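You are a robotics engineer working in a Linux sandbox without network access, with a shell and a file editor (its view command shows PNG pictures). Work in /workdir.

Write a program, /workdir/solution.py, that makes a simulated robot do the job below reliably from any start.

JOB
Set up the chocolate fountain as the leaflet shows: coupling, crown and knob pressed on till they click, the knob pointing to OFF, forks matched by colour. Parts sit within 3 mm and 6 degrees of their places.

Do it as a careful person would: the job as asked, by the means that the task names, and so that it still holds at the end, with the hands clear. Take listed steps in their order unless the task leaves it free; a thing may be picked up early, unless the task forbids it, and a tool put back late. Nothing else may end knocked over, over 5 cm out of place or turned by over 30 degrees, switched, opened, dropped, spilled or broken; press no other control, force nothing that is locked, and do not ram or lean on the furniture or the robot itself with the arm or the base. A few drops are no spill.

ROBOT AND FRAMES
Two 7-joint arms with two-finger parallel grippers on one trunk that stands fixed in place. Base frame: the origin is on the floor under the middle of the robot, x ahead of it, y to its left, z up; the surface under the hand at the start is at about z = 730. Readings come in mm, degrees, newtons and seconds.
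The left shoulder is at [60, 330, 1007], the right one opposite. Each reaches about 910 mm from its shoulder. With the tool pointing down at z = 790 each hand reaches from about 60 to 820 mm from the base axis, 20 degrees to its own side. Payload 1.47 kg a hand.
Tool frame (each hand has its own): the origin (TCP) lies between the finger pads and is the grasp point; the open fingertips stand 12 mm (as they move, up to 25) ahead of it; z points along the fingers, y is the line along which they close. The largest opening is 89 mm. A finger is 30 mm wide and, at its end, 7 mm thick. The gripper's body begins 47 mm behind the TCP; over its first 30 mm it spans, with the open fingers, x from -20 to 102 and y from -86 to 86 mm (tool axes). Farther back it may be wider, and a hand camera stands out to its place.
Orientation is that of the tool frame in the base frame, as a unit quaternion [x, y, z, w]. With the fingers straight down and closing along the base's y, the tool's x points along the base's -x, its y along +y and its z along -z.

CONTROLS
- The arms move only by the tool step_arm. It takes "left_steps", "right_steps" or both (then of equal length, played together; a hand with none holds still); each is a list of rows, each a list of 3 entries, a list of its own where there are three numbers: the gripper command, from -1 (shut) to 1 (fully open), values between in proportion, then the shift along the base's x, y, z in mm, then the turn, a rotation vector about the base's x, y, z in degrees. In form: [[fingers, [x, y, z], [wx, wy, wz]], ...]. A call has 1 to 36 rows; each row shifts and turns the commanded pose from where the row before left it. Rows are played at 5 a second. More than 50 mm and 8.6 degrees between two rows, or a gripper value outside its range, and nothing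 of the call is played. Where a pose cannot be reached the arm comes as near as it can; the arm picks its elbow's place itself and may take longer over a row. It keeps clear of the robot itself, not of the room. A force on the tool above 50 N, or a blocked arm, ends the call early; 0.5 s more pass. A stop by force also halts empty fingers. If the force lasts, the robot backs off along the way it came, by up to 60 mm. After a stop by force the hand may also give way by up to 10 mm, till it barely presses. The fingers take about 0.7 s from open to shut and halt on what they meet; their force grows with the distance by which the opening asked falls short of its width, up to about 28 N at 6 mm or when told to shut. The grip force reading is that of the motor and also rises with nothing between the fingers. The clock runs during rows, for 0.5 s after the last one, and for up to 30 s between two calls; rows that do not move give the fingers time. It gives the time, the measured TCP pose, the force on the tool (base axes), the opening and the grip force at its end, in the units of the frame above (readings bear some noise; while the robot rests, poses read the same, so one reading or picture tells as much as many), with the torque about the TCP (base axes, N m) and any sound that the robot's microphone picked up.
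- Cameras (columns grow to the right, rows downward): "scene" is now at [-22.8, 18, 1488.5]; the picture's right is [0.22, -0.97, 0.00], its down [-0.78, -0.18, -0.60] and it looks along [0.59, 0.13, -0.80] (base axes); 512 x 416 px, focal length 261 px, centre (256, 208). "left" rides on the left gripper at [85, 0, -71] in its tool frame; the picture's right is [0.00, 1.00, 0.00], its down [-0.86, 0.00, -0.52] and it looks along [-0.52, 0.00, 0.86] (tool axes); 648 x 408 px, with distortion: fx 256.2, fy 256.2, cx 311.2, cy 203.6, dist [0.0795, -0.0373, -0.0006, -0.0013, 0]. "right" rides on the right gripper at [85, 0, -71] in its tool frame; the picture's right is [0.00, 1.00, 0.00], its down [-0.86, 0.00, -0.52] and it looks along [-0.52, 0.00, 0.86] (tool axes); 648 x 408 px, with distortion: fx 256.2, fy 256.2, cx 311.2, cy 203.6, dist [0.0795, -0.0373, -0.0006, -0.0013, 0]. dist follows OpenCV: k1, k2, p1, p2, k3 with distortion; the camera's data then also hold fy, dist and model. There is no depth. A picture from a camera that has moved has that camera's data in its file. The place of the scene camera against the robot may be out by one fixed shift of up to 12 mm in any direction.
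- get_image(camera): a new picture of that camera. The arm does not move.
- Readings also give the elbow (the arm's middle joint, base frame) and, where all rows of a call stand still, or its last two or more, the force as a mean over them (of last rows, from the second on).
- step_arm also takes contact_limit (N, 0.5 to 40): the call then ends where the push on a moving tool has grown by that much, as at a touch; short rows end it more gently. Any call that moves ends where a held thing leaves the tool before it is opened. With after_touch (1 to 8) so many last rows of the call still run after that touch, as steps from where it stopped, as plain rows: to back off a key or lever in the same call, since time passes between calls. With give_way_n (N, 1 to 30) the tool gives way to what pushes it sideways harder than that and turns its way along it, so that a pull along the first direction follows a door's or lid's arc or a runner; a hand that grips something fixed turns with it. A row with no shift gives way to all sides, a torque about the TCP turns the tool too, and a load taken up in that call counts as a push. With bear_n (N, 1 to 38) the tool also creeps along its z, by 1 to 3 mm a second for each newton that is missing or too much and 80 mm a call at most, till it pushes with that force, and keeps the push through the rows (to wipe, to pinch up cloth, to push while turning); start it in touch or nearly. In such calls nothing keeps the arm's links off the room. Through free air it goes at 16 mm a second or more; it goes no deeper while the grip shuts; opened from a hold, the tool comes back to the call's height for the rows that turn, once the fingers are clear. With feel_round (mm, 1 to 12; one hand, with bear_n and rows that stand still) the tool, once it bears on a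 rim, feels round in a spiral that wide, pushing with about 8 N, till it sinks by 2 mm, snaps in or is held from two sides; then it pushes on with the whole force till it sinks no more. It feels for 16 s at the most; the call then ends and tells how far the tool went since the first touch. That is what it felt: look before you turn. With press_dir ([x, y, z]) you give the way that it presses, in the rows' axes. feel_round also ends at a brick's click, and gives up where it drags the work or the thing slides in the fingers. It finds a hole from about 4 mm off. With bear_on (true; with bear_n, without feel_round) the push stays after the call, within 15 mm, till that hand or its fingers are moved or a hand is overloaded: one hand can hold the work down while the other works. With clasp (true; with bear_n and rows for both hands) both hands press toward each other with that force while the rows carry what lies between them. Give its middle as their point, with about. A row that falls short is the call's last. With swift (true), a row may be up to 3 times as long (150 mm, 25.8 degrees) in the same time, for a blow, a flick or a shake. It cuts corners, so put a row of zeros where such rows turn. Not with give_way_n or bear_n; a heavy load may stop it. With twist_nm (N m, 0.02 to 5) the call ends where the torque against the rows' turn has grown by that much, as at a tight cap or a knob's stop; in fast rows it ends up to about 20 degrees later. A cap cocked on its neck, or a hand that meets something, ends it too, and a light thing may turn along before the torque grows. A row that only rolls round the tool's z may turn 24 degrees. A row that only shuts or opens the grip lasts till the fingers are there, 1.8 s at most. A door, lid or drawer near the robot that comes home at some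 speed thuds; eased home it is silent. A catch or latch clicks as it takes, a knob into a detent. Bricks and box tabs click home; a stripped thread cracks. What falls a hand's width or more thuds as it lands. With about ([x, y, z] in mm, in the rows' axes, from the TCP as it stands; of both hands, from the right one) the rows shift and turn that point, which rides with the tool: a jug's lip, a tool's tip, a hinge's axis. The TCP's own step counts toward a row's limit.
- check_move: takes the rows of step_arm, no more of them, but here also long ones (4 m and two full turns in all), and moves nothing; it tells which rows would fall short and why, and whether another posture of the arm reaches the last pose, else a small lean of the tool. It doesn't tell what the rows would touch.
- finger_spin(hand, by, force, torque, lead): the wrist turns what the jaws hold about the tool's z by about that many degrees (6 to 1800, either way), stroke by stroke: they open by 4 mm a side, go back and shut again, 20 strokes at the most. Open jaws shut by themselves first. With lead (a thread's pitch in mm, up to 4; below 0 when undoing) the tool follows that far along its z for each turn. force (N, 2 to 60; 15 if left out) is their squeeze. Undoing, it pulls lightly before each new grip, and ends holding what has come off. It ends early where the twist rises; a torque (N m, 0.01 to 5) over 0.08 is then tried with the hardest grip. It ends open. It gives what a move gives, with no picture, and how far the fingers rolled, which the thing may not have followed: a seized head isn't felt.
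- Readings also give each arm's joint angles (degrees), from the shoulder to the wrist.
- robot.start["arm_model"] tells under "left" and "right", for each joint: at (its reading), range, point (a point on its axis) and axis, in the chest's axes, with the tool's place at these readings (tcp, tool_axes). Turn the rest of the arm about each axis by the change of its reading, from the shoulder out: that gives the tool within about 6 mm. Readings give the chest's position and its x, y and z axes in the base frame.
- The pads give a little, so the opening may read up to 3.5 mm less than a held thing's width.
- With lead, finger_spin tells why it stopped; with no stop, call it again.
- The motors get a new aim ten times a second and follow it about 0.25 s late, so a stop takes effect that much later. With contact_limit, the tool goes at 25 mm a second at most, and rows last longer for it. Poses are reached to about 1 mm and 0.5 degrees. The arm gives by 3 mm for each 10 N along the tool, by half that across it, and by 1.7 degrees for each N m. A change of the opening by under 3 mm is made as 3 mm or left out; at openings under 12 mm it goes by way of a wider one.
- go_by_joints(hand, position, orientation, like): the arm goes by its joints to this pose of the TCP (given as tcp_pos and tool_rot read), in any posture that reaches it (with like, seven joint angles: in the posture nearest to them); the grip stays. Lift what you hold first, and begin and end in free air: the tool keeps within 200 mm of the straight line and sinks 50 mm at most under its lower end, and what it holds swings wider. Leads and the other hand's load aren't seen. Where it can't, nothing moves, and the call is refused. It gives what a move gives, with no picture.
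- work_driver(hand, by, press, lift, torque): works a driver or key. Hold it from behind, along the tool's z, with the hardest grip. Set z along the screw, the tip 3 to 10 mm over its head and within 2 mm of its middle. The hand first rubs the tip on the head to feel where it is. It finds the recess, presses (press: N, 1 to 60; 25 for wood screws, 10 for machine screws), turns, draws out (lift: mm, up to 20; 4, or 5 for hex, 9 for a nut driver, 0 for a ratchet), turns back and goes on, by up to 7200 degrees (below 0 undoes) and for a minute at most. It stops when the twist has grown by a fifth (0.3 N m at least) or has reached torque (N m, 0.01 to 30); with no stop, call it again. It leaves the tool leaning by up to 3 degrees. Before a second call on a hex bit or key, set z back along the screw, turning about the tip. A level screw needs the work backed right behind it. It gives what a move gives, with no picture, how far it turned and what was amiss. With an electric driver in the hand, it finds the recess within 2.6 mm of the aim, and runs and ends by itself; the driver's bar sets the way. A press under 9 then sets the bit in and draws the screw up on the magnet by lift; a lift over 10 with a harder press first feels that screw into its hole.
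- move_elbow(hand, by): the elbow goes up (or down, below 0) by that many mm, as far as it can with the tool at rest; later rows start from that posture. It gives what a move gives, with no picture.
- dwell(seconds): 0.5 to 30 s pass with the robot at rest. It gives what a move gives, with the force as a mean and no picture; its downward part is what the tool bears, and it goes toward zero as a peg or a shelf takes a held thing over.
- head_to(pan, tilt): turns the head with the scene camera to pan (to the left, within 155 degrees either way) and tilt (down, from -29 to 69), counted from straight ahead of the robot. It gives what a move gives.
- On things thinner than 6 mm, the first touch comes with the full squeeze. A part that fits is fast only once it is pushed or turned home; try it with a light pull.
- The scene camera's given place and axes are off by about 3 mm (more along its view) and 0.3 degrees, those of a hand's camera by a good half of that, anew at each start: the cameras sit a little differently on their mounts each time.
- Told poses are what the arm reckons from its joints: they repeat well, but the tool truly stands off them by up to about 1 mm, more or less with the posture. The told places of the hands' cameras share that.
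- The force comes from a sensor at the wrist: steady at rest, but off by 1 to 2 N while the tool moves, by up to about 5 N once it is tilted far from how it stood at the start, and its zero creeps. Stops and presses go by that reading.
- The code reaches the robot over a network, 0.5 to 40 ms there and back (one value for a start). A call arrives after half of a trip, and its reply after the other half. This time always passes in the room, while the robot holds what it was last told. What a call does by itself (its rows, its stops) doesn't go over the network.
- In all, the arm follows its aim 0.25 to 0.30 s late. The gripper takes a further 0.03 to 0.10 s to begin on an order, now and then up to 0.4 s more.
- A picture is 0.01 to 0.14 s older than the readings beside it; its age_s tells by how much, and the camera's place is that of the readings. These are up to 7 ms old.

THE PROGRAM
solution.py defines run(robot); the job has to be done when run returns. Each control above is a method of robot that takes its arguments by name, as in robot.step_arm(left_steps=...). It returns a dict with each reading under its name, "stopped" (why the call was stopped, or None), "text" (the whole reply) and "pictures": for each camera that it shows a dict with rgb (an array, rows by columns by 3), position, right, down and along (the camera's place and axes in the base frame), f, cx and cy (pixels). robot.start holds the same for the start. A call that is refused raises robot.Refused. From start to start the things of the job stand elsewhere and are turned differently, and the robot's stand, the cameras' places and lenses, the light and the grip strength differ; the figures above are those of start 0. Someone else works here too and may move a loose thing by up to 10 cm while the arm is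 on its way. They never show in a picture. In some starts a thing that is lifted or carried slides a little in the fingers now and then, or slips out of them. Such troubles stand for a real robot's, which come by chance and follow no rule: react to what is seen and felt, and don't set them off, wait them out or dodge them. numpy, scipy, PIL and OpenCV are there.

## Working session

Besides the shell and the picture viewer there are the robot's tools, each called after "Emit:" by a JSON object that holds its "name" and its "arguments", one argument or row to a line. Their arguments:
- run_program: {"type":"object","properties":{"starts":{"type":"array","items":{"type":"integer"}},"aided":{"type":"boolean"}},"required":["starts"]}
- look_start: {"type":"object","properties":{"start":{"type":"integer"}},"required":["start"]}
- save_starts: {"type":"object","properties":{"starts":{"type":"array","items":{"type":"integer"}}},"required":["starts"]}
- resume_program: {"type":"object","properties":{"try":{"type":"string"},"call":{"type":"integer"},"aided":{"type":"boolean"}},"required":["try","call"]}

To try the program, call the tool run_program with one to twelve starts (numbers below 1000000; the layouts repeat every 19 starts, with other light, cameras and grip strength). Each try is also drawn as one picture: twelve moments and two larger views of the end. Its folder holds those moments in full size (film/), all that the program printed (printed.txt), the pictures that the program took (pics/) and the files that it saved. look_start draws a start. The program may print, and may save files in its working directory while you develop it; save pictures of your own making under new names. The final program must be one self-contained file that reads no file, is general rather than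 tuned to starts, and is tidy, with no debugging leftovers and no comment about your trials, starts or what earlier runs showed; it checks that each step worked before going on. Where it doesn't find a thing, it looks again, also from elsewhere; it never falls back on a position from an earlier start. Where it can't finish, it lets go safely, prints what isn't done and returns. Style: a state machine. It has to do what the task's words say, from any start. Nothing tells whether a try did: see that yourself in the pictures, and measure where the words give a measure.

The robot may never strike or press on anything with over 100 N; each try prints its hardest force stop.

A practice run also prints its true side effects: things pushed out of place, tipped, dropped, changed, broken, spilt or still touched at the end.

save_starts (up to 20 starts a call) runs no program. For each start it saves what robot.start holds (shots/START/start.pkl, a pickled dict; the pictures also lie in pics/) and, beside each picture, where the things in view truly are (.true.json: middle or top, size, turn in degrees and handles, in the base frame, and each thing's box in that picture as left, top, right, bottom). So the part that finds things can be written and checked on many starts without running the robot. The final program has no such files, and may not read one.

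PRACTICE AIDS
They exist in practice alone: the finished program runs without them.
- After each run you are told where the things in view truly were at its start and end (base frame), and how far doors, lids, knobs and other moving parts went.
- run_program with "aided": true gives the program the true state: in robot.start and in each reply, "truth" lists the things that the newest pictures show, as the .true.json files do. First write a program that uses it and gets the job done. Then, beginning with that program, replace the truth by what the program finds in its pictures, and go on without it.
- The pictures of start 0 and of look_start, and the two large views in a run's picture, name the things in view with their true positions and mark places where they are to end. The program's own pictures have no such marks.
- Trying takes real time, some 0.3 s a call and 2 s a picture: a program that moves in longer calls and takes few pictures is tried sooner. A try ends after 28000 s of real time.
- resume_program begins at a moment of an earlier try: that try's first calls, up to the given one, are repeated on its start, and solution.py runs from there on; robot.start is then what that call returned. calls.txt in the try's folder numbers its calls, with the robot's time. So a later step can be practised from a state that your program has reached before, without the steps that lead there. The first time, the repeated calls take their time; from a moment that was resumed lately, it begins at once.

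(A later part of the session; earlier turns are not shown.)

```bash
cd /workdir && cat src/c_table.py src/d_arm.py
```

```text
# ---------------------------------------------------------------- what stands on the table

def perched(shape, pose, others):
    """Whether a tipped shape seems to lie on other things, where a gleam can pass for it."""
    places = pose(shape.middle) + corners(*[[-0.6, 0, 0.6]] * 2, [0]) * shape.radius
    return pose.tilt > 10 and any(other.tops(at, places).max() > TABLE + 25 for other, at in others if other is not FORK_BOARD)


class Table:
    """What is known of the table: its bare wood, the base, the boards and the parts."""

    AREA = ((150, -750), (1000, 850))
    PLAIN, SURE, PROBABLE, LIKELY = 0.45, 0.4, 0.3, 0.15

    def __init__(self):
        self.parts = parts_of_leaflet()
        self.base, self.boards = None, []
        low, high = self.AREA
        x, y = np.meshgrid(np.arange(low[0], high[0], GRID), np.arange(low[1], high[1], GRID), indexing="ij")
        self.grid = np.dstack([x, y, np.full(x.shape, TABLE)])
        self.top = np.ones(x.shape, bool)

    def fixtures(self):
        return [(BASE, self.base), *self.boards]

    def things(self, without=None):
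        """Shapes and poses of all that is known, except one part."""
        return self.fixtures() + [(part.shape, part.pose) for part in self.parts if part.pose and part is not without]

    @property
    def leaflet(self):
        """The pose of the leaflet, which leans back behind the boards."""
        return Pose(np.mean([pose.p for _, pose in self.boards], axis=0) + [170, 0, 0], pitch(35))

    def obstacles(self, without=None):
        return self.things(without) + [(LEAFLET, self.leaflet)]

    def waiting(self):
        """The parts that aren't on yet and whose seat is free, in the leaflet's order."""
        return [part for part in self.parts if not part.placed and all(other.host is not part for other in self.parts)]

    def floor(self, places):
        """The level of the table, board or base plate under each place."""
        levels = np.full(places.shape[:-1], TABLE)
        for shape, pose in self.fixtures():
            slab = shape.members[0][0]
            over = np.all(np.abs(pose.local(places) - slab.middle)[..., :2] < slab.half[:2], axis=-1)
            levels[over] = TABLE + slab.high[2]
        return levels

    def find_fixtures(self, pictures):
        """Finds the base and the boards, and where there is wood; tells whether all were found."""
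        rating, base = find_base(pictures)
        if rating < 0.3:
            return False
        found = [(BASE, base)]
        for shape in (FORK_BOARD, TIER_BOARD):
            _, board = best(*((rating + forks_over(pose, pictures) * (shape is FORK_BOARD), pose)
                              for rating, pose in find_board(shape, pictures, self.AREA)
                              if rating > 0.3 and all(np.linalg.norm(pose.p - other.p) > 220 for _, other in found)))
            if not board:
                return False
            found.append((shape, board))
        self.base, self.boards = base, found[1:]
        self.match_forks(pictures)
        bare = (plan_view(pictures, "wood", self.grid + 5 * UP)[0] < 0.5).astype(np.uint8)
        self.top = cv2.morphologyEx(bare, cv2.MORPH_OPEN, np.ones((int(125 / GRID) | 1,) * 2)) == 0
        self.top |= box_sum(self.floor(self.grid) > TABLE, 30) > 0.5
        self.top &= (np.abs(self.grid - self.leaflet.p - [150, 0, 0])[..., :2] > [150, 225]).any(-1)
        return True

    def refit_base(self, picture, more):
        """Measures the base anew in a picture in which more things stand in front of it."""
        placed = [part for part in self.parts if part.placed]
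        others = more + [(part.shape, part.pose) for part in placed]
        base = fit(BASE, self.base, [picture], (4, 4, 1.5, 0.1, 0.1, 2), others=others)
        if edge_support(BASE, base, [picture], others) < self.LIKELY:
            base = best((self.SURE, base), find_base([picture]))[1]
        for part in placed:
            part.pose = base @ self.base.inverse() @ part.pose
        self.base = base

    def on_seat(self, part, goal, picture):
        """The rating and pose of a part that sits at its goal or has stopped on the way down to it."""
        others, matches = self.things(part), []
        for height in np.linspace(0, part.travel, 3) if part.press else [0]:
            pose = fit(part.shape, goal.shifted(UP * height), [picture], (4, 4, 1.5, 3, 3, 0.01), others=others)
            matches.append((likeness(part, pose, [picture], others) * (0.85 if height else 1), pose))
        return best(*matches)

    def match_forks(self, pictures):
        """Gives each fork the tube whose ring has its colour."""
        ring = np.array([yaw(a)[0] for a in range(0, 360, 30)]) * 7.5
        rings = self.base(np.array([ring + (*tube, 70) for tube in TUBES]))
        shares = np.array([plan_view(pictures, colour, rings)[0].mean(1) for colour in FORK_COLOURS])
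        order = max(permutations(range(len(TUBES))), key=lambda order: shares[range(len(order)), order].sum())
        for part in self.parts:
            if part.shape is FORK:
                part.seat = (*TUBES[order[FORK_COLOURS.index(part.colour)]], 20)

    def tops(self, without):
        """The level of the highest thing over each place of the grid; a fork stands in its rack, not on it."""
        tops = self.floor(self.grid)
        for shape, pose in self.things(without):
            if shape not in (FORK_BOARD, TIER_BOARD, FORK):
                near = np.linalg.norm((self.grid - pose(shape.middle))[..., :2], axis=-1) < shape.reach
                tops[near] = np.maximum(tops[near], shape.tops(pose, self.grid[near]))
        return tops

    def free_spots(self, part):
        """Level places with room all round, those nearest to the middle of the robot's reach first."""
        ground = self.grid[::6, ::6][box_sum(~self.top, 90)[::6, ::6] == 0]
        around = self.floor(ground[:, None] + corners(*[[-1, 0, 1]] * 2, [0]) * (part.shape.reach + 12))
        ground[:, 2] = around.max(1)
        off_peg = np.linalg.norm(ground - self.boards[1][1](PEG), axis=1) > part.shape.reach + 15
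        ground = ground[(np.ptp(around, axis=1) == 0) & off_peg]
        room = np.min([shape.distance(pose.local(ground + 25 * UP)) for shape, pose in self.obstacles(part)
                       if shape is not TIER_BOARD], axis=0)
        rating = np.minimum(room - part.shape.reach, 70) - np.linalg.norm(ground[:, :2] - (460, part.pose.p[1] / 2), axis=1) / 5
        return ground[peaks((rating + 1000) * (room > part.shape.reach + 15), ground, 90, 4)]

    def search(self, part, pictures, where):
        """The rating and pose of the best match for a part that rests over the marked places of the grid."""
        shape, tops = part.shape, self.tops(part)
        coloured = np.zeros(tops.shape, bool)
        for rise in (min(shape.radius, shape.height / 2), shape.height - 3):
            colour, seen = plan_view(pictures, part.colour, self.grid * [1, 1, 0] + (tops + rise)[..., None] * UP)
            coloured |= box_sum(colour, 0.7 * shape.radius) > 0.25 * box_sum(seen, 0.7 * shape.radius) + 0.1
        poses = resting_poses(shape, tops, np.argwhere(where & coloured & self.top))
        poses[:, :2] = poses[:, :2] * GRID + self.AREA[0]
        guesses = Finder(part, pictures, self.things(part)).likeliest(poses, 5)
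        return best(*(self.match(part, guess, pictures) for guess in guesses))

    def around(self, place, radius):
        return np.linalg.norm((self.grid - place)[..., :2], axis=-1) < radius

    def untried(self, part):
        """All places but those where the last close looks didn't show the part."""
        return ~np.any([~self.top, *(self.around(ghost, 20) for ghost in part.ghosts[-2:])], axis=0)

    def possible(self, part, pose):
        """1, or less for a pose at which a part would stick in what it rests on; a cup may stand in a well."""
        points = pose(part.shape.rims[0])
        sunk = (self.floor(points[:, None] + corners([-9, 9], [-9, 9], [0])).min(1) - points[:, 2]).max()
        return 1.0 if part.shape is CUP else 1 - 0.4 * ramp(sunk, 2.5, 5)

    def match(self, part, guess, pictures):
        """The rating and pose of the part as it best fits the pictures near a guess."""
        middle = guess(part.shape.middle)
        others = [(shape, pose) for shape, pose in self.things(part)
                  if np.linalg.norm(pose(shape.middle) - middle) < shape.reach + 150 and shape is not TIER_BOARD]
        pictures = [picture for picture in pictures if picture.shows(guess(part.shape.skin[0][::20])).mean() > 0.4]
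        pictures = sorted(pictures, key=lambda picture: np.linalg.norm(picture.eye - middle))[:4]
        feet = middle + corners(*[[-1, 0, 1]] * 2, [0]) * part.shape.radius
        if part.shape is FORK and guess.tilt >= 10:
            guess = along_handle(part, fit(FORK, guess, pictures, FREE, others=others), pictures, others)
            feet = guess(np.outer([0, *HANDLE], UP))
        levels = np.unique(self.floor(feet))
        rating, pose = best(*((bonus * self.possible(part, pose) * likeness(part, pose, pictures, others), pose)
                              for bonus, pose in settle(part.shape, guess, pictures, others, levels)))
        rating *= 0.5 + 0.5 * surround_support(part.shape, pose, pictures, others)
        return rating * (ramp(rating, 0.3, 0.5) if perched(part.shape, pose, others) else 1), pose

    def recognise(self, part, pictures):
        """The rating and pose of a part in close pictures of where it should be; it may have been moved."""
        place = part.middle
        found = best(self.match(part, part.pose, pictures), self.search(part, pictures, self.around(place, 25)))
        if found[0] > self.SURE:
            return found
        return best(found, self.search(part, pictures, self.around(place, 130) & self.untried(part)))

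    def find_parts(self, pictures):
        """Looks for the parts whose place isn't known, the plainest to see first."""
        order = ("basin", "raspberries", "marshmallows", "tier", "fork", "knob", "auger", "crown", "tower", "coupling")
        for part in (part for word in order for part in self.parts if word in part.name and not part.pose):
            bare, untried = self.tops(part) <= TABLE + BOARD_HEIGHT, self.untried(part)
            rating, pose = self.search(part, pictures, untried & bare)
            if rating < self.SURE:
                rating, pose = best((rating, pose), self.search(part, pictures, untried & ~bare))
            part.pose = pose if rating > self.LIKELY else None


# ---------------------------------------------------------------- the arms

OPEN = 89.0
STILL = (np.zeros(3), np.zeros(3))
CAMERA_DOWN = 31.0               # the lean at which the hand camera looks straight down


class StepFailed(Exception):
    """A step didn't go as planned."""


class OutOfReach(StepFailed):
    """The arm has no way to where it should go."""


def tool_axes(azimuth, lean):
    """Fingers down with the camera toward the azimuth, then leaning that way."""
    return yaw(azimuth) @ pitch(-lean) @ np.diag([1.0, -1.0, -1.0])


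def looking_at(place, azimuth, lean, distance, offset=(0, 0)):
    """The tool's pose for a picture of a place from this distance, with the camera moved ahead and aside."""
    R = tool_axes(azimuth, lean)
    return Pose(place + R @ (pitch(-CAMERA_DOWN) @ [*offset, -distance] - CAMERA), R)


def balls(*groups):
    """Rows of x, y, z and radius, mirrored across the tool's y."""
    half = np.vstack([np.c_[centres, np.full(len(centres), radius)] for centres, radius in groups])
    return np.unique(np.vstack([half, half * [1, -1, 1, 1]]) + 0.0, axis=0)


def finger_balls(opening):
    gap, tip = opening / 2, fingertip(opening)
    return balls((corners([-11.5, -4, 4, 11.5], [gap + 3.6], tip - np.array([3.6, 11, 21, 33])), 3.6),
                 (corners([-4, 4], [gap + 7.5], tip - np.array([12, 24, 36])), 5.5),
                 (corners([-8, 8], [gap + 10], [tip - 48]), 9),
                 (corners([0], [0.8 * gap + 30], [tip - 62]), 12), (corners([0], [0.6 * gap + 48], [tip - 77]), 12))


BODY = balls((corners([-10, 10], [0, 19, 38], [-58]), 12), (corners([-9, 9], [0, 32], [-80]), 21),
             (corners([-8, 8], [25], [-110]), 28), (corners([0], [10], [-145, -185]), 45),
             (corners([0], [0], [-245]), 65), (corners([-42], [6], [-92, -113]), 17),
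             (np.array([[92, 0, -82]]), 21), (np.array([[70, 0, -98], [52, 0, -110]]), 11))


def part_balls(part):
    """Balls along a part's axis that wrap it, or rings of small ones if it is wide."""
    shape = part.shape
    if shape.radius > 30:
        rims = shape.rims[0]
        return np.c_[rims, np.full(len(rims), 2.0)][::5]
    levels = np.linspace(0, shape.height, int(shape.height / 12) + 2)
    ring = np.array([yaw(a)[0] for a in range(0, 360, 45)]) * shape.radius
    return np.array([[*point[:2], level, 2.0] for level in levels for point in ring])


def loaded_balls(part, held, opening):
    """The balls of the fingers and of the part that they hold, in the tool's frame."""
    carried = part_balls(part)
    return np.vstack([finger_balls(opening), np.c_[held(carried[:, :3]), carried[:, 3]]])


def placed_balls(poses, rows):
    centres = np.array([pose(rows[:, :3]) for pose in poses])
    return centres, np.broadcast_to(rows[:, 3], centres.shape[:2])


def clearance(centres, radii, things, floor=TABLE):
    """For each row of balls, the least gap to the floor and the things, up to 30 mm."""
    gaps = np.minimum(centres[..., 2] - radii - floor, 30)
    low, high = centres.min((0, 1)), centres.max((0, 1))
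    for shape, pose in things:
        middle = pose(shape.middle)
        if np.linalg.norm(np.clip(middle, low, high) - middle) > shape.reach + radii.max() + 30:
            continue
        near = np.linalg.norm(centres - middle, axis=-1) < shape.reach + radii + 30
        if near.any():
            gaps[near] = np.minimum(gaps[near], shape.distance(pose.local(centres[near])) - radii[near])
    return gaps.min(-1)


def free_to_open(pose, way, things):
    """The first pose along a way from this one in which the fingers have room at any opening."""
    poses = [pose.shifted(way * by) for by in range(0, 200, 8)]
    fingers = np.vstack([finger_balls(opening) for opening in (0, 30, 60, OPEN)])
    return poses[np.argmax(clearance(*placed_balls(poses, fingers), things) > 10)]


def between(start, end, shares):
    rotation = Rotation.from_matrix(end.R @ start.R.T).as_rotvec()
    turns = Rotation.from_rotvec(np.outer(shares, rotation)).as_matrix()
    return [Pose(start.p + share * (end.p - start.p), R @ start.R) for share, R in zip(shares, turns)]


def steps_along(waypoints):
    """Poses at most 25 mm and 6 degrees apart on the straight ways between waypoints."""
    poses = [waypoints[0]]
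    for start, end in zip(waypoints, waypoints[1:]):
        count = int(max(np.linalg.norm(end.p - start.p) / 25, degrees_apart(start, end) / 6)) + 1
        poses += between(start, end, np.arange(1, count + 1) / count)
    return poses


def degrees_apart(a, b):
    return np.degrees(np.arccos(np.clip((np.trace(a.R.T @ b.R) - 1) / 2, -1, 1)))


def rows_between(start, end, shares):
    spin = Rotation.from_matrix(end.R @ start.R.T).as_rotvec(degrees=True)
    return [((end.p - start.p) * share, spin * share) for share in shares]


class Chain:
    """The joints of an arm, which follow the tool by the least change. Methods take a stack of postures."""

    def __init__(self, model, chest, tool):
        self.at, self.limits, self.tool = np.array(model["at"]), np.array(model["range"]), tool
        self.points, self.axes = chest(model["point"]), unit(model["axis"]) @ chest.R.T

    def forward(self, postures):
        """The joints' points and axes, and the tool's place and axes."""
        spins = (postures - self.at)[..., None] * self.axes
        turns = Rotation.from_rotvec(spins.reshape(-1, 3), degrees=True).as_matrix().reshape(-1, 7, 3, 3)
        R, shift, points, axes = np.tile(np.eye(3), (len(postures), 1, 1)), 0.0, [], []
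        for k in range(7):
            points.append(R @ self.points[k] + shift)
            axes.append(R @ self.axes[k])
            R = R @ turns[:, k]
            shift = points[k] - R @ self.points[k]
        return np.stack(points, 1), np.stack(axes, 1), R @ self.tool.p + shift, R @ self.tool.R

    def change(self, postures, pose):
        """The least change of the joints that takes the tool toward a pose."""
        points, axes, p, R = self.forward(postures)
        gain = np.concatenate([np.cross(axes, p[:, None] - points) / 1000, axes], -1)
        miss = np.hstack([(pose.p - p) / 1000, Rotation.from_matrix(pose.R @ R.transpose(0, 2, 1)).as_rotvec()])
        pull = np.linalg.solve(gain.transpose(0, 2, 1) @ gain + 2e-5 * np.eye(6), miss[..., None])
        return np.clip(np.degrees(gain @ pull)[..., 0], -40, 40)

    def postures_at(self, pose):
        """A spread of the postures that put the tool at a pose."""
        postures = np.random.default_rng(0).uniform(*(0.8 * self.limits.T), (400, 7))
        for _ in range(40):
            change = self.change(postures, pose)
            postures = (postures + change + 170) % 360 - 170
        margins = np.abs(postures[..., None] - self.limits).min((1, 2))
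        margins *= (np.abs(change).max(1) < 0.1) & (np.clip(postures, *self.limits.T) == postures).all(1)
        return postures[peaks(margins, postures, 18, 60)]

    def effort(self, postures, waypoints, things):
        """For each posture, a cost of following the waypoints from it; infinite where that can't be done."""
        track = [postures]
        for pose in steps_along(waypoints):
            track.append(track[-1] + self.change(track[-1], pose))
        track = np.array(track)
        speed = np.abs(np.diff(track, axis=0)).max((0, 2))
        margin = np.minimum(track - self.limits[:, 0], self.limits[:, 1] - track).min((0, 2))
        joints = self.forward(track.reshape(-1, 7))[0]
        elbow, wrist = joints[:, 3], joints[:, 5]
        forearm = elbow[:, None] + np.linspace(0, 1, 5)[:, None] * (wrist - elbow)[:, None]
        room = clearance(forearm, np.full(forearm.shape[:2], 60.0), things).reshape(len(track), -1).min(0)
        height = (elbow[:, 2] - self.points[0, 2]).reshape(len(track), -1).min(0)
        inward = np.hypot(elbow[:, 0], elbow[:, 1]).reshape(len(track), -1).min(0)
        cost = (4 * ramp(margin, 30, 4) ** 2 + 10 * ramp(speed, 12, 35) + 4 * ramp(room, 30, 5)
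                + 2 * ramp(height, 120, -60) + 4 * ramp(inward, 240, 140))
        return np.where((margin > 4) & (speed < 35) & (room > 5), cost, np.inf)


class Arm:
    """One arm with its hand and camera."""

    LONGEST, WRIST_BACK, WRIST_ASIDE = 649.0, 247.0, 76.0
    SWING_HEIGHT = 980.0

    def __init__(self, robot, side):
        self.robot, self.side, self.reply = robot, side, robot.start
        chest = Pose(robot.start["chest position"], np.array(robot.start["chest axes"]).T)
        self.chain = Chain(robot.start["arm_model"][side], chest, self.pose)
        self.shoulder = self.chain.points[0]
        self.home = looking_at(np.array([520, 1.45 * self.shoulder[1], TABLE]), 0, CAMERA_DOWN, 430)
        self.home_postures = self.chain.postures_at(self.home)
        self.other_arm = np.array([self.shoulder, self.wrists([self.home])[0][0], self.home.p]) * [1, -1, 1]
        self.calibration, self.asked, self.clicked = Calibration(), OPEN, False
        self.shunned = []        # poses that it has failed to reach

    def reading(self, name):
        return np.array(self.reply[f"{self.side}_{name}"], float)

    @property
    def pose(self):
        return Pose(self.reading("tcp_pos"), Rotation.from_quat(self.reading("tool_rot")).as_matrix())

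    @property
    def posture(self):
        return self.reading("joint angles")

    @property
    def opening(self):
        return float(self.reading("opening"))

    def wrists(self, poses):
        """For each pose of the tool, where the wrist is and how far the last joint is from its middle."""
        toward = np.array([pose.local(self.shoulder) for pose in poses])
        aside = self.WRIST_ASIDE * unit(toward * [1, 1, 0]) - self.WRIST_BACK * UP
        return np.array([pose(w) for pose, w in zip(poses, aside)]), np.degrees(np.arctan2(toward[:, 1], -toward[:, 0]))

    def strain(self, poses):
        """For each pose, a cost that grows toward the limits of the arm and is infinite past them."""
        wrists, roll = self.wrists(poses)
        spare = self.LONGEST - np.linalg.norm(wrists - self.shoulder, axis=1)
        bend = np.array([angle_between(w - self.shoulder, pose.axis) for pose, w in zip(poses, wrists)])
        hands = np.array([wrists, [pose.p for pose in poses]])
        apart = np.linalg.norm(hands[:, :, None] - self.other_arm, axis=-1).min((0, 2))
        cost = (roll / 100) ** 4 + 3 * (ramp(spare, 70, 10) ** 2 + ramp(spare, 360, 430) + ramp(bend, 110, 135)
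                                        + ramp(apart, 300, 230))
        for shunned in self.shunned:
            cost += [4 * (np.linalg.norm(pose.p - shunned.p) < 100 and degrees_apart(pose, shunned) < 25) for pose in poses]
        return np.where((spare > 10) & (spare < 430) & (np.abs(roll) < 150) & (bend < 135) & (apart > 230), cost, np.inf)

    def effort(self, waypoints, things):
        """What it costs the joints, as they stand, to follow these waypoints."""
        return self.chain.effort(self.posture[None], waypoints, things)[0]

    def body_balls(self, poses):
        """The balls of the hand's body and of the forearm."""
        centres, radii = placed_balls(poses, BODY)
        wrists = self.wrists(poses)[0]
        forearm = wrists[:, None] + unit(self.shoulder - wrists)[:, None] * np.array([0, 80, 160])[:, None]
        return np.hstack([centres, forearm]), np.hstack([radii, np.full(forearm.shape[:2], 60.0)])

    def room(self, poses, things, extra):
        """For each pose, the least gap between the things and the arm with some more balls on the tool."""
        return np.minimum(clearance(*self.body_balls(poses), things), clearance(*placed_balls(poses, extra), things))

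    def roomiest(self, poses, costs, things, extra, gap):
        """The cost and the pose of the cheapest of these poses that is in reach and clear of the things."""
        costs = costs + self.strain(poses) + np.where(self.room(poses, things, extra) > gap, 0, np.inf)
        return costs.min(), poses[costs.argmin()]

    def viewpoint(self, place, distance, offset, things):
        """The cost and the pose of the best view of a place from above, some way off it."""
        options = corners([0, -30, 30, -60, 60], [CAMERA_DOWN, 15, 0, 45], [0, 30, 60, 100, 150])
        bearing = heading(place - self.shoulder)
        poses = [looking_at(place, bearing + by, lean, distance + more, offset) for by, lean, more in options]
        costs = np.abs(options - [0, CAMERA_DOWN, 0]) @ [1 / 60, 1 / 30, 1 / 40]
        return self.roomiest(poses, costs, things, finger_balls(OPEN), 20)

    def steps(self, rows):
        fingers = self.asked / (OPEN / 2) - 1
        return {f"{self.side}_steps": [[fingers, [*map(float, shift)], [*map(float, spin)]] for shift, spin in rows]}

    def play(self, rows, **options):
        """Plays shifts and turns of the tool; tells whether all of them were played."""
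        for first in range(0, len(rows), 36):
            self.reply = self.robot.step_arm(**self.steps(rows[first:first + 36]), **options)
            self.clicked |= bool(re.search(r"^heard.*(snap|click)", self.reply["text"], re.MULTILINE))
            if self.reply["stopped"]:
                return False
        return True

    def grip(self, opening):
        self.asked = opening
        self.play([STILL] * 2)

    def try_move(self, goal, pace=48.0):
        """Goes straight to a pose, easing in and out; tells whether it came to rest there."""
        start = self.pose
        count = int(1.45 * max(np.linalg.norm(goal.p - start.p) / pace, degrees_apart(start, goal) / 8.2)) + 1
        shares = 1 - 0.4 * np.cos(2 * np.pi * (np.arange(count) + 0.5) / count)
        if not self.play([*rows_between(start, goal, shares / shares.sum()), STILL]):
            raise StepFailed(self.reply["stopped"])
        return np.linalg.norm(self.pose.p - goal.p) < 6 and degrees_apart(self.pose, goal) < 3

    def move(self, goal, pace=48.0):
        if not self.try_move(goal, pace):
            raise StepFailed(f"the {self.side} arm fell short of its pose")

    def rise(self, height, pace=48.0):
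        if self.pose.p[2] < height - 2:
            self.try_move(self.pose.shifted(UP * (height - self.pose.p[2])), pace)

    def feel(self, goal, force, pace):
        """Goes slowly toward a pose till the push grows by the force; tells whether it got there."""
        start, self.clicked = self.pose, False
        count = int(max(np.linalg.norm(goal.p - start.p) / pace, degrees_apart(start, goal) / 2)) + 1
        played = self.play(rows_between(start, goal, [1 / count] * count), contact_limit=force)
        given = self.pose.p - goal.p
        if played and np.linalg.norm(given) > 2:
            self.play([(given / 2, np.zeros(3))] * 2)
        return played and np.linalg.norm(given) <= 2

    def swing_home(self, then, things):
        """Goes home by the joints, through free air, into a posture that suits the waypoints after it."""
        way, orientation = [self.home, *then], Rotation.from_matrix(self.home.R).as_quat().tolist()
        costs = self.chain.effort(self.home_postures, way, things)
        order = np.argsort(costs + np.abs(self.home_postures - self.posture).max(1) / 150)
        for k in order[:min(np.isfinite(costs).sum(), 8)]:
            with suppress(self.robot.Refused):
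                self.reply = self.robot.go_by_joints(hand=self.side, position=self.home.p.tolist(),
                                                     orientation=orientation, like=self.home_postures[k].tolist())
                if self.effort(way, things) < costs[k] + 2:
                    return

    def level_path(self, start, end):
        """The middle pose and the poses of a path on which the last joint turns the way that it can."""
        options = []
        for about in (0, 180):
            middle = between(start, end, [0.5])[0]
            middle = middle.turned(yaw(about), middle.p)
            path = between(start, middle, np.linspace(0, 1, 12)) + between(middle, end, np.linspace(0, 1, 12))
            options.append((np.abs(self.wrists(path)[1]).max() + about / 18, [middle] if about else [], path))
        return min(options, key=lambda option: option[0])[1:]

    def route(self, start, goal, things, extra):
        """Waypoints from one pose to another that pass over the things as low as is safe."""
        near = np.linalg.norm((start.p - goal.p)[:2]) < 80
        gap = np.clip(self.room([start, goal], things, extra).min() - 2, 5, 20) if near else 20
        for height in min(start.p[2], goal.p[2]) + np.arange(0, 450, 15):
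            first, last = (pose.shifted(UP * max(height - pose.p[2], 0)) for pose in (start, goal))
            vias, path = self.level_path(first, last)
            if self.room(path, things, extra).min() >= gap:
                break
        return [start, first, *vias, last, goal]

    def from_home(self, waypoints, things, extra):
        """The way from home along these waypoints, and what it costs in the best posture."""
        way = [*self.route(self.home, waypoints[0], things, extra), *waypoints[1:]]
        return way, self.chain.effort(self.home_postures, way, things).min()

    def follow(self, waypoints, pace=48.0):
        """Goes along waypoints as far as it can; tells whether it reached the last."""
        return all(self.try_move(end, pace) for start, end in zip(waypoints, waypoints[1:])
                   if np.linalg.norm(end.p - start.p) > 0.01 or degrees_apart(start, end) > 0.01)

    def confirm(self, waypoints):
        """Asks the robot whether the arm, as it stands, can go along these waypoints."""
        rows = [rows_between(start, end, [1])[0] for start, end in zip([self.pose, *waypoints], waypoints)]
        if "fall short" in self.robot.check_move(**self.steps(rows))["text"]:
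            self.shunned += [waypoints[0], waypoints[-1]]
            raise OutOfReach(f"the {self.side} arm can't take it all the way")

    def go_home(self, things, extra, then):
        """Goes home and there takes a posture that suits the waypoints after it."""
        if np.isinf(self.effort(self.route(self.pose, self.home, things, extra), things)):
            self.rise(self.home.p[2])
        if not self.follow(self.route(self.pose, self.home, things, extra)):
            self.rise(self.home.p[2])
        if self.pose.p[2] > self.SWING_HEIGHT:
            self.swing_home(then, things)

    def travel(self, goal, things, extra, then, loaded):
        """Goes to a pose in a posture that also suits the waypoints after it; an empty hand may go by way of home."""
        route = self.route(self.pose, goal, things, extra)
        cost = self.effort([*route, *then], things)
        if cost > 2 and not loaded:
            anew, least = self.from_home([goal, *then], things, extra)
            if least + 2 < cost:
                self.go_home(things, extra, anew)
                route = self.route(self.pose, goal, things, extra)
                cost = self.effort([*route, *then], things)
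        if not np.isfinite(cost) or not self.follow(route, 32 if loaded else 48):
            self.shunned += [goal, *then[-1:]]
            raise OutOfReach(f"the {self.side} arm can't get there")

    def shot(self):
        return self.robot.get_image(camera=self.side)["pictures"][self.side], self.pose, self.opening

    def look(self):
        return Picture(*self.shot(), self.calibration)
```

```bash
cd /workdir && cat src/e_plan.py
```

```text
# ---------------------------------------------------------------- planning grasps

PLAY = 12.0                      # how much wider than a part the fingers open round it
HOVER = 25.0                     # how far over the mouth of its seat a part is brought
AZIMUTHS = np.arange(0, 360, 15)


@dataclass
class Grasp:
    tool: Pose                   # in the part's frame
    width: float
    cost: float
    short: float = 0.0           # how far above its place the part has to be let go


@dataclass
class Plan:
    arm: Arm
    grasp: Grasp
    goal: Pose
    cost: float
    relay: bool = False          # whether the goal is only a place to take the part anew from


def pad_cover(tool, width, low, high, doubt):
    """How many mm of the part's axis, between two levels, lie well within the pads if it is off by the doubt."""
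    axis = corners([-doubt, doubt], [0], np.arange(low + 0.5, high)).reshape(2, -1, 3)
    x, _, z = np.moveaxis(tool.local(axis), -1, 0)
    over = np.abs(np.dstack([x, z - fingertip(width) + 18.5])) - [11, 14.5]
    inside = 4 - np.linalg.norm(np.maximum(over, 0), axis=-1) - np.minimum(over.max(-1), 0)
    return np.clip(inside / 4, 0, 1).sum(1).min()


def pad_corners(R, width):
    """The centres of the fingertips' rounded corners, from the TCP."""
    return corners([-11, 11], [0], [fingertip(width) - 4]) @ R.T


def upright_tools(low, high, width):
    """Tool poses from above, with the pads as well centred on the band as they can be."""
    for lean in (-35, -20, -10, 0, 10, 20, 30, 37, 45, 52):
        R = tool_axes(0, lean)
        ends, offsets = pad_corners(R, width), np.arange(-24, 24, 1.5)
        for bottom in np.arange(low - 6, high - 5, max((high - low) / 6, 1.5)):
            tools = [Pose([x, 0, bottom + 4 - ends[:, 2].min()], R) for x in offsets]
            covers = np.array([pad_cover(tool, width, low, high, 2.5) for tool in tools])
            k = np.argmax(covers - 1e-3 * np.abs(offsets + ends[:, 0].mean()))
            yield tools[k], lean, covers[k], 0.0


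def sideways_tools(low, high, width):
    """Tool poses from the side, with the fingertips past the axis but short of the far side, or well past a wire."""
    thin = width < 6
    pasts = (11, 7, 3.5) if thin else np.arange(min(width / 2 - 2.2, 15), 2, -max(width / 8, 2.5))[:3]
    for lean in (-60, -50, 50, 55, 60, 70, 80, 95, 110, 125, 135):
        R = tool_axes(0, lean)
        ends, side = pad_corners(R, width), np.sign(lean)
        for bottom in np.arange(low - 6, high - 5, max((high - low) / 4, 2.4)):
            for past in pasts:
                tool = Pose([side * (past - 4 - (side * ends[:, 0]).max()), 0, bottom + 4 - ends[:, 2].min()], R)
                yield tool, lean, pad_cover(tool, width, low, high, 1) * (past / 22 if thin else 1), max(0.0, 2 - bottom)


def overturned_tools(low, high, width):
    """Tool poses for a part that is upside down: from the side, or from above as if it were upright."""
    yield from sideways_tools(low, high, width)
    over = Pose(UP * (low + high), pitch(180))
    for tool, lean, *rest in upright_tools(low, high, width):
        yield over @ tool, lean, *rest


@cache
def grasps_for(part, tools):
    """The ways to hold a part between the pads, the firmest first; the closing line is across its axis."""
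    grasps, itself = [], [(part.shape, Pose())]
    for low, high, width in part.bands:
        for tool, lean, cover, short in tools(low, high, width):
            gaps = [clearance(*placed_balls([tool], rows), itself, -np.inf)[0]
                    for rows in (finger_balls(width + 2), finger_balls(width + PLAY), BODY)]
            if cover >= 2 and gaps[0] > 0.3 and gaps[1] > 0.8 and gaps[2] > 4:
                awkward = min(((lean - 28) / 25) ** 2, 7) + short / 4
                grasps.append(Grasp(tool, width, 12 / cover + awkward, short))
    return sorted(grasps, key=lambda grasp: grasp.cost)


def way_out(tool):
    """The direction nearest to straight up in which open fingers leave a part."""
    return unit(UP - tool.R[:, 1] * tool.R[2, 1])


def stay_costs(arm, tools, openings, rise, things):
    """For each pose, what it costs to come down to it from this far up and to work the fingers there."""
    costs = arm.strain(tools)
    costs = np.maximum(costs, arm.strain([tool.shifted(UP * rise) for tool in tools]))
    fingers = np.vstack([finger_balls(opening) for opening in openings])
    for height in (0, 15, 40, 75):
        left = np.flatnonzero(np.isfinite(costs))
        if len(left):
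            poses = [tools[k].shifted(way_out(tools[k]) * height) for k in left]
            near, far = clearance(*placed_balls(poses, fingers), things), clearance(*arm.body_balls(poses), things)
            cost = 1.5 * ramp(near, 6, 1) ** 2 + 2 * ramp(far, 25, 4) ** 2
            costs[left] += np.where((near > 1) & (far > 4), cost, np.inf)
    return costs


def best_plan(arms, part, pose, goals, things, rise, most_short, limit=30.0):
    """The cheapest way to take a part from a pose to one of the goals, or None; the first arm is preferred."""
    lying, standing = pose.tilt > LYING, goals[0].tilt < 45
    ways = overturned_tools if pose.tilt > OVERTURNED else sideways_tools if lying else upright_tools
    top = heading(pose.R[2]) + 180 if pose.tilt > 3 else 0
    spins = [Pose(R=yaw(top + a)) for a in AZIMUTHS]
    found = Plan(None, None, None, limit)
    for grasp in grasps_for(part, ways):
        if grasp.cost >= found.cost:
            break
        short = grasp.short * standing
        if short > most_short or standing and grasp.tool.axis[2] > -0.1:
            continue
        openings = (grasp.width, grasp.width + PLAY)
        holds = [hold for hold in (spin @ grasp.tool for spin in spins) if not lying or abs((pose @ hold).R[2, 1]) < 0.55]
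        holds = [hold for hold in holds if (pose @ hold).axis[2] < -0.3]
        for rank, arm in enumerate(arms if holds else []):
            picks = rank + stay_costs(arm, [pose @ hold for hold in holds], openings, 90, things)
            picks += [(pose @ hold).R[2, 1] ** 2 * (12 if lying else 2) for hold in holds]
            usable = [k for k in np.argsort(picks) if grasp.cost + picks[k] < found.cost]
            pairs = [(k, goal) for k in usable[:24 // len(goals) + 2] for goal in goals]
            if pairs:
                tools = [goal.shifted(UP * short) @ holds[k] for k, goal in pairs]
                costs = grasp.cost + stay_costs(arm, tools, openings, rise, things)
                costs += [picks[k] + degrees_apart(pose @ holds[k], tool) / 200 + 12 * tool.R[2, 1] ** 2
                          for (k, _), tool in zip(pairs, tools)]
                if costs.min() < found.cost:
                    k, goal = pairs[costs.argmin()]
                    found = Plan(arm, Grasp(holds[k], grasp.width, grasp.cost, short), goal, costs.min())
    return found if found.arm else None


def relay_plan(arms, part, goals, table):
    """The cheapest way to put a part down so that it can then be taken to one of the goals, or None.

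    Where the fingertips reach below a lying part, it is let go a little over the table.
    """
    things, shape, plans = table.obstacles(part), part.shape, []
    stands = [[np.eye(3)]] if shape.height < 6 * shape.radius else []
    tilt = min(shape.lying_tilts, key=lambda tilt: abs(tilt - part.pose.tilt))
    lies = [[yaw(a) @ pitch(tilt) for a in range(0, 360, 45)]] if part.pose.tilt > LYING else []
    for drop, spot in product((0, 9) if lies else [0], table.free_spots(part)):
        for turns in stands + lies:
            for rest in (shape.resting(spot, R, spot[2]) for R in turns):
                second = best_plan(arms, part, rest, goals, things, part.travel + 40, part.most_short, 13)
                spins = [rest.shifted(UP * drop) @ Pose(R=yaw(a)) for a in AZIMUTHS]
                first = second and best_plan(arms, part, part.pose, spins, things, 60, 6)
                if first:
                    plans.append(Plan(first.arm, first.grasp, first.goal, first.cost + second.cost, relay=True))
            if plans:
                return min(plans, key=lambda plan: plan.cost)
    return None


def in_the_way(arms, part, goals, table):
    """The nearest loose part that keeps the hand from taking this one to its place, or None."""
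    loose = [other for other in table.parts if other.pose and other is not part and not (other.placed or other.host)]
    fixed = [thing for thing in table.obstacles(part) if all(thing[1] is not other.pose for other in loose)]
    plan = best_plan(arms, part, part.pose, goals, fixed, part.travel + 40, part.most_short)
    for other in sorted(loose, key=lambda other: np.linalg.norm(other.pose.p - part.pose.p)) if plan else []:
        tools, width = [pose @ plan.grasp.tool for pose in (part.pose, plan.goal)], plan.grasp.width
        if np.isinf(stay_costs(plan.arm, tools, (width, width + PLAY), 0, [(other.shape, other.pose)])).any():
            return other
    return None


def press_plan(arms, at_hand, part, things):
    """The arm and the pose in which the fingertips just touch a part's top."""
    level, opening = part.press
    options = []
    for lean in (0, 15, 30, 45):
        for azimuth in AZIMUTHS:
            R = tool_axes(azimuth, lean)
            ends = pad_corners(R, opening)
            lowest = ends[ends[:, 2].argmin()] if lean else ends.mean(0)
            options.append((lean, Pose(part.pose(UP * level) + UP * 4 - lowest, R)))
    plans = [(cost + lean / 10 + 3 * (arm is not at_hand), arm, tool) for arm in arms
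             for cost, (lean, tool) in zip(stay_costs(arm, [tool for _, tool in options], [opening], 60, things), options)]
    cost, arm, tool = min(plans, key=lambda plan: plan[0])
    if not np.isfinite(cost):
        raise OutOfReach("its top can't be reached")
    return arm, tool
```

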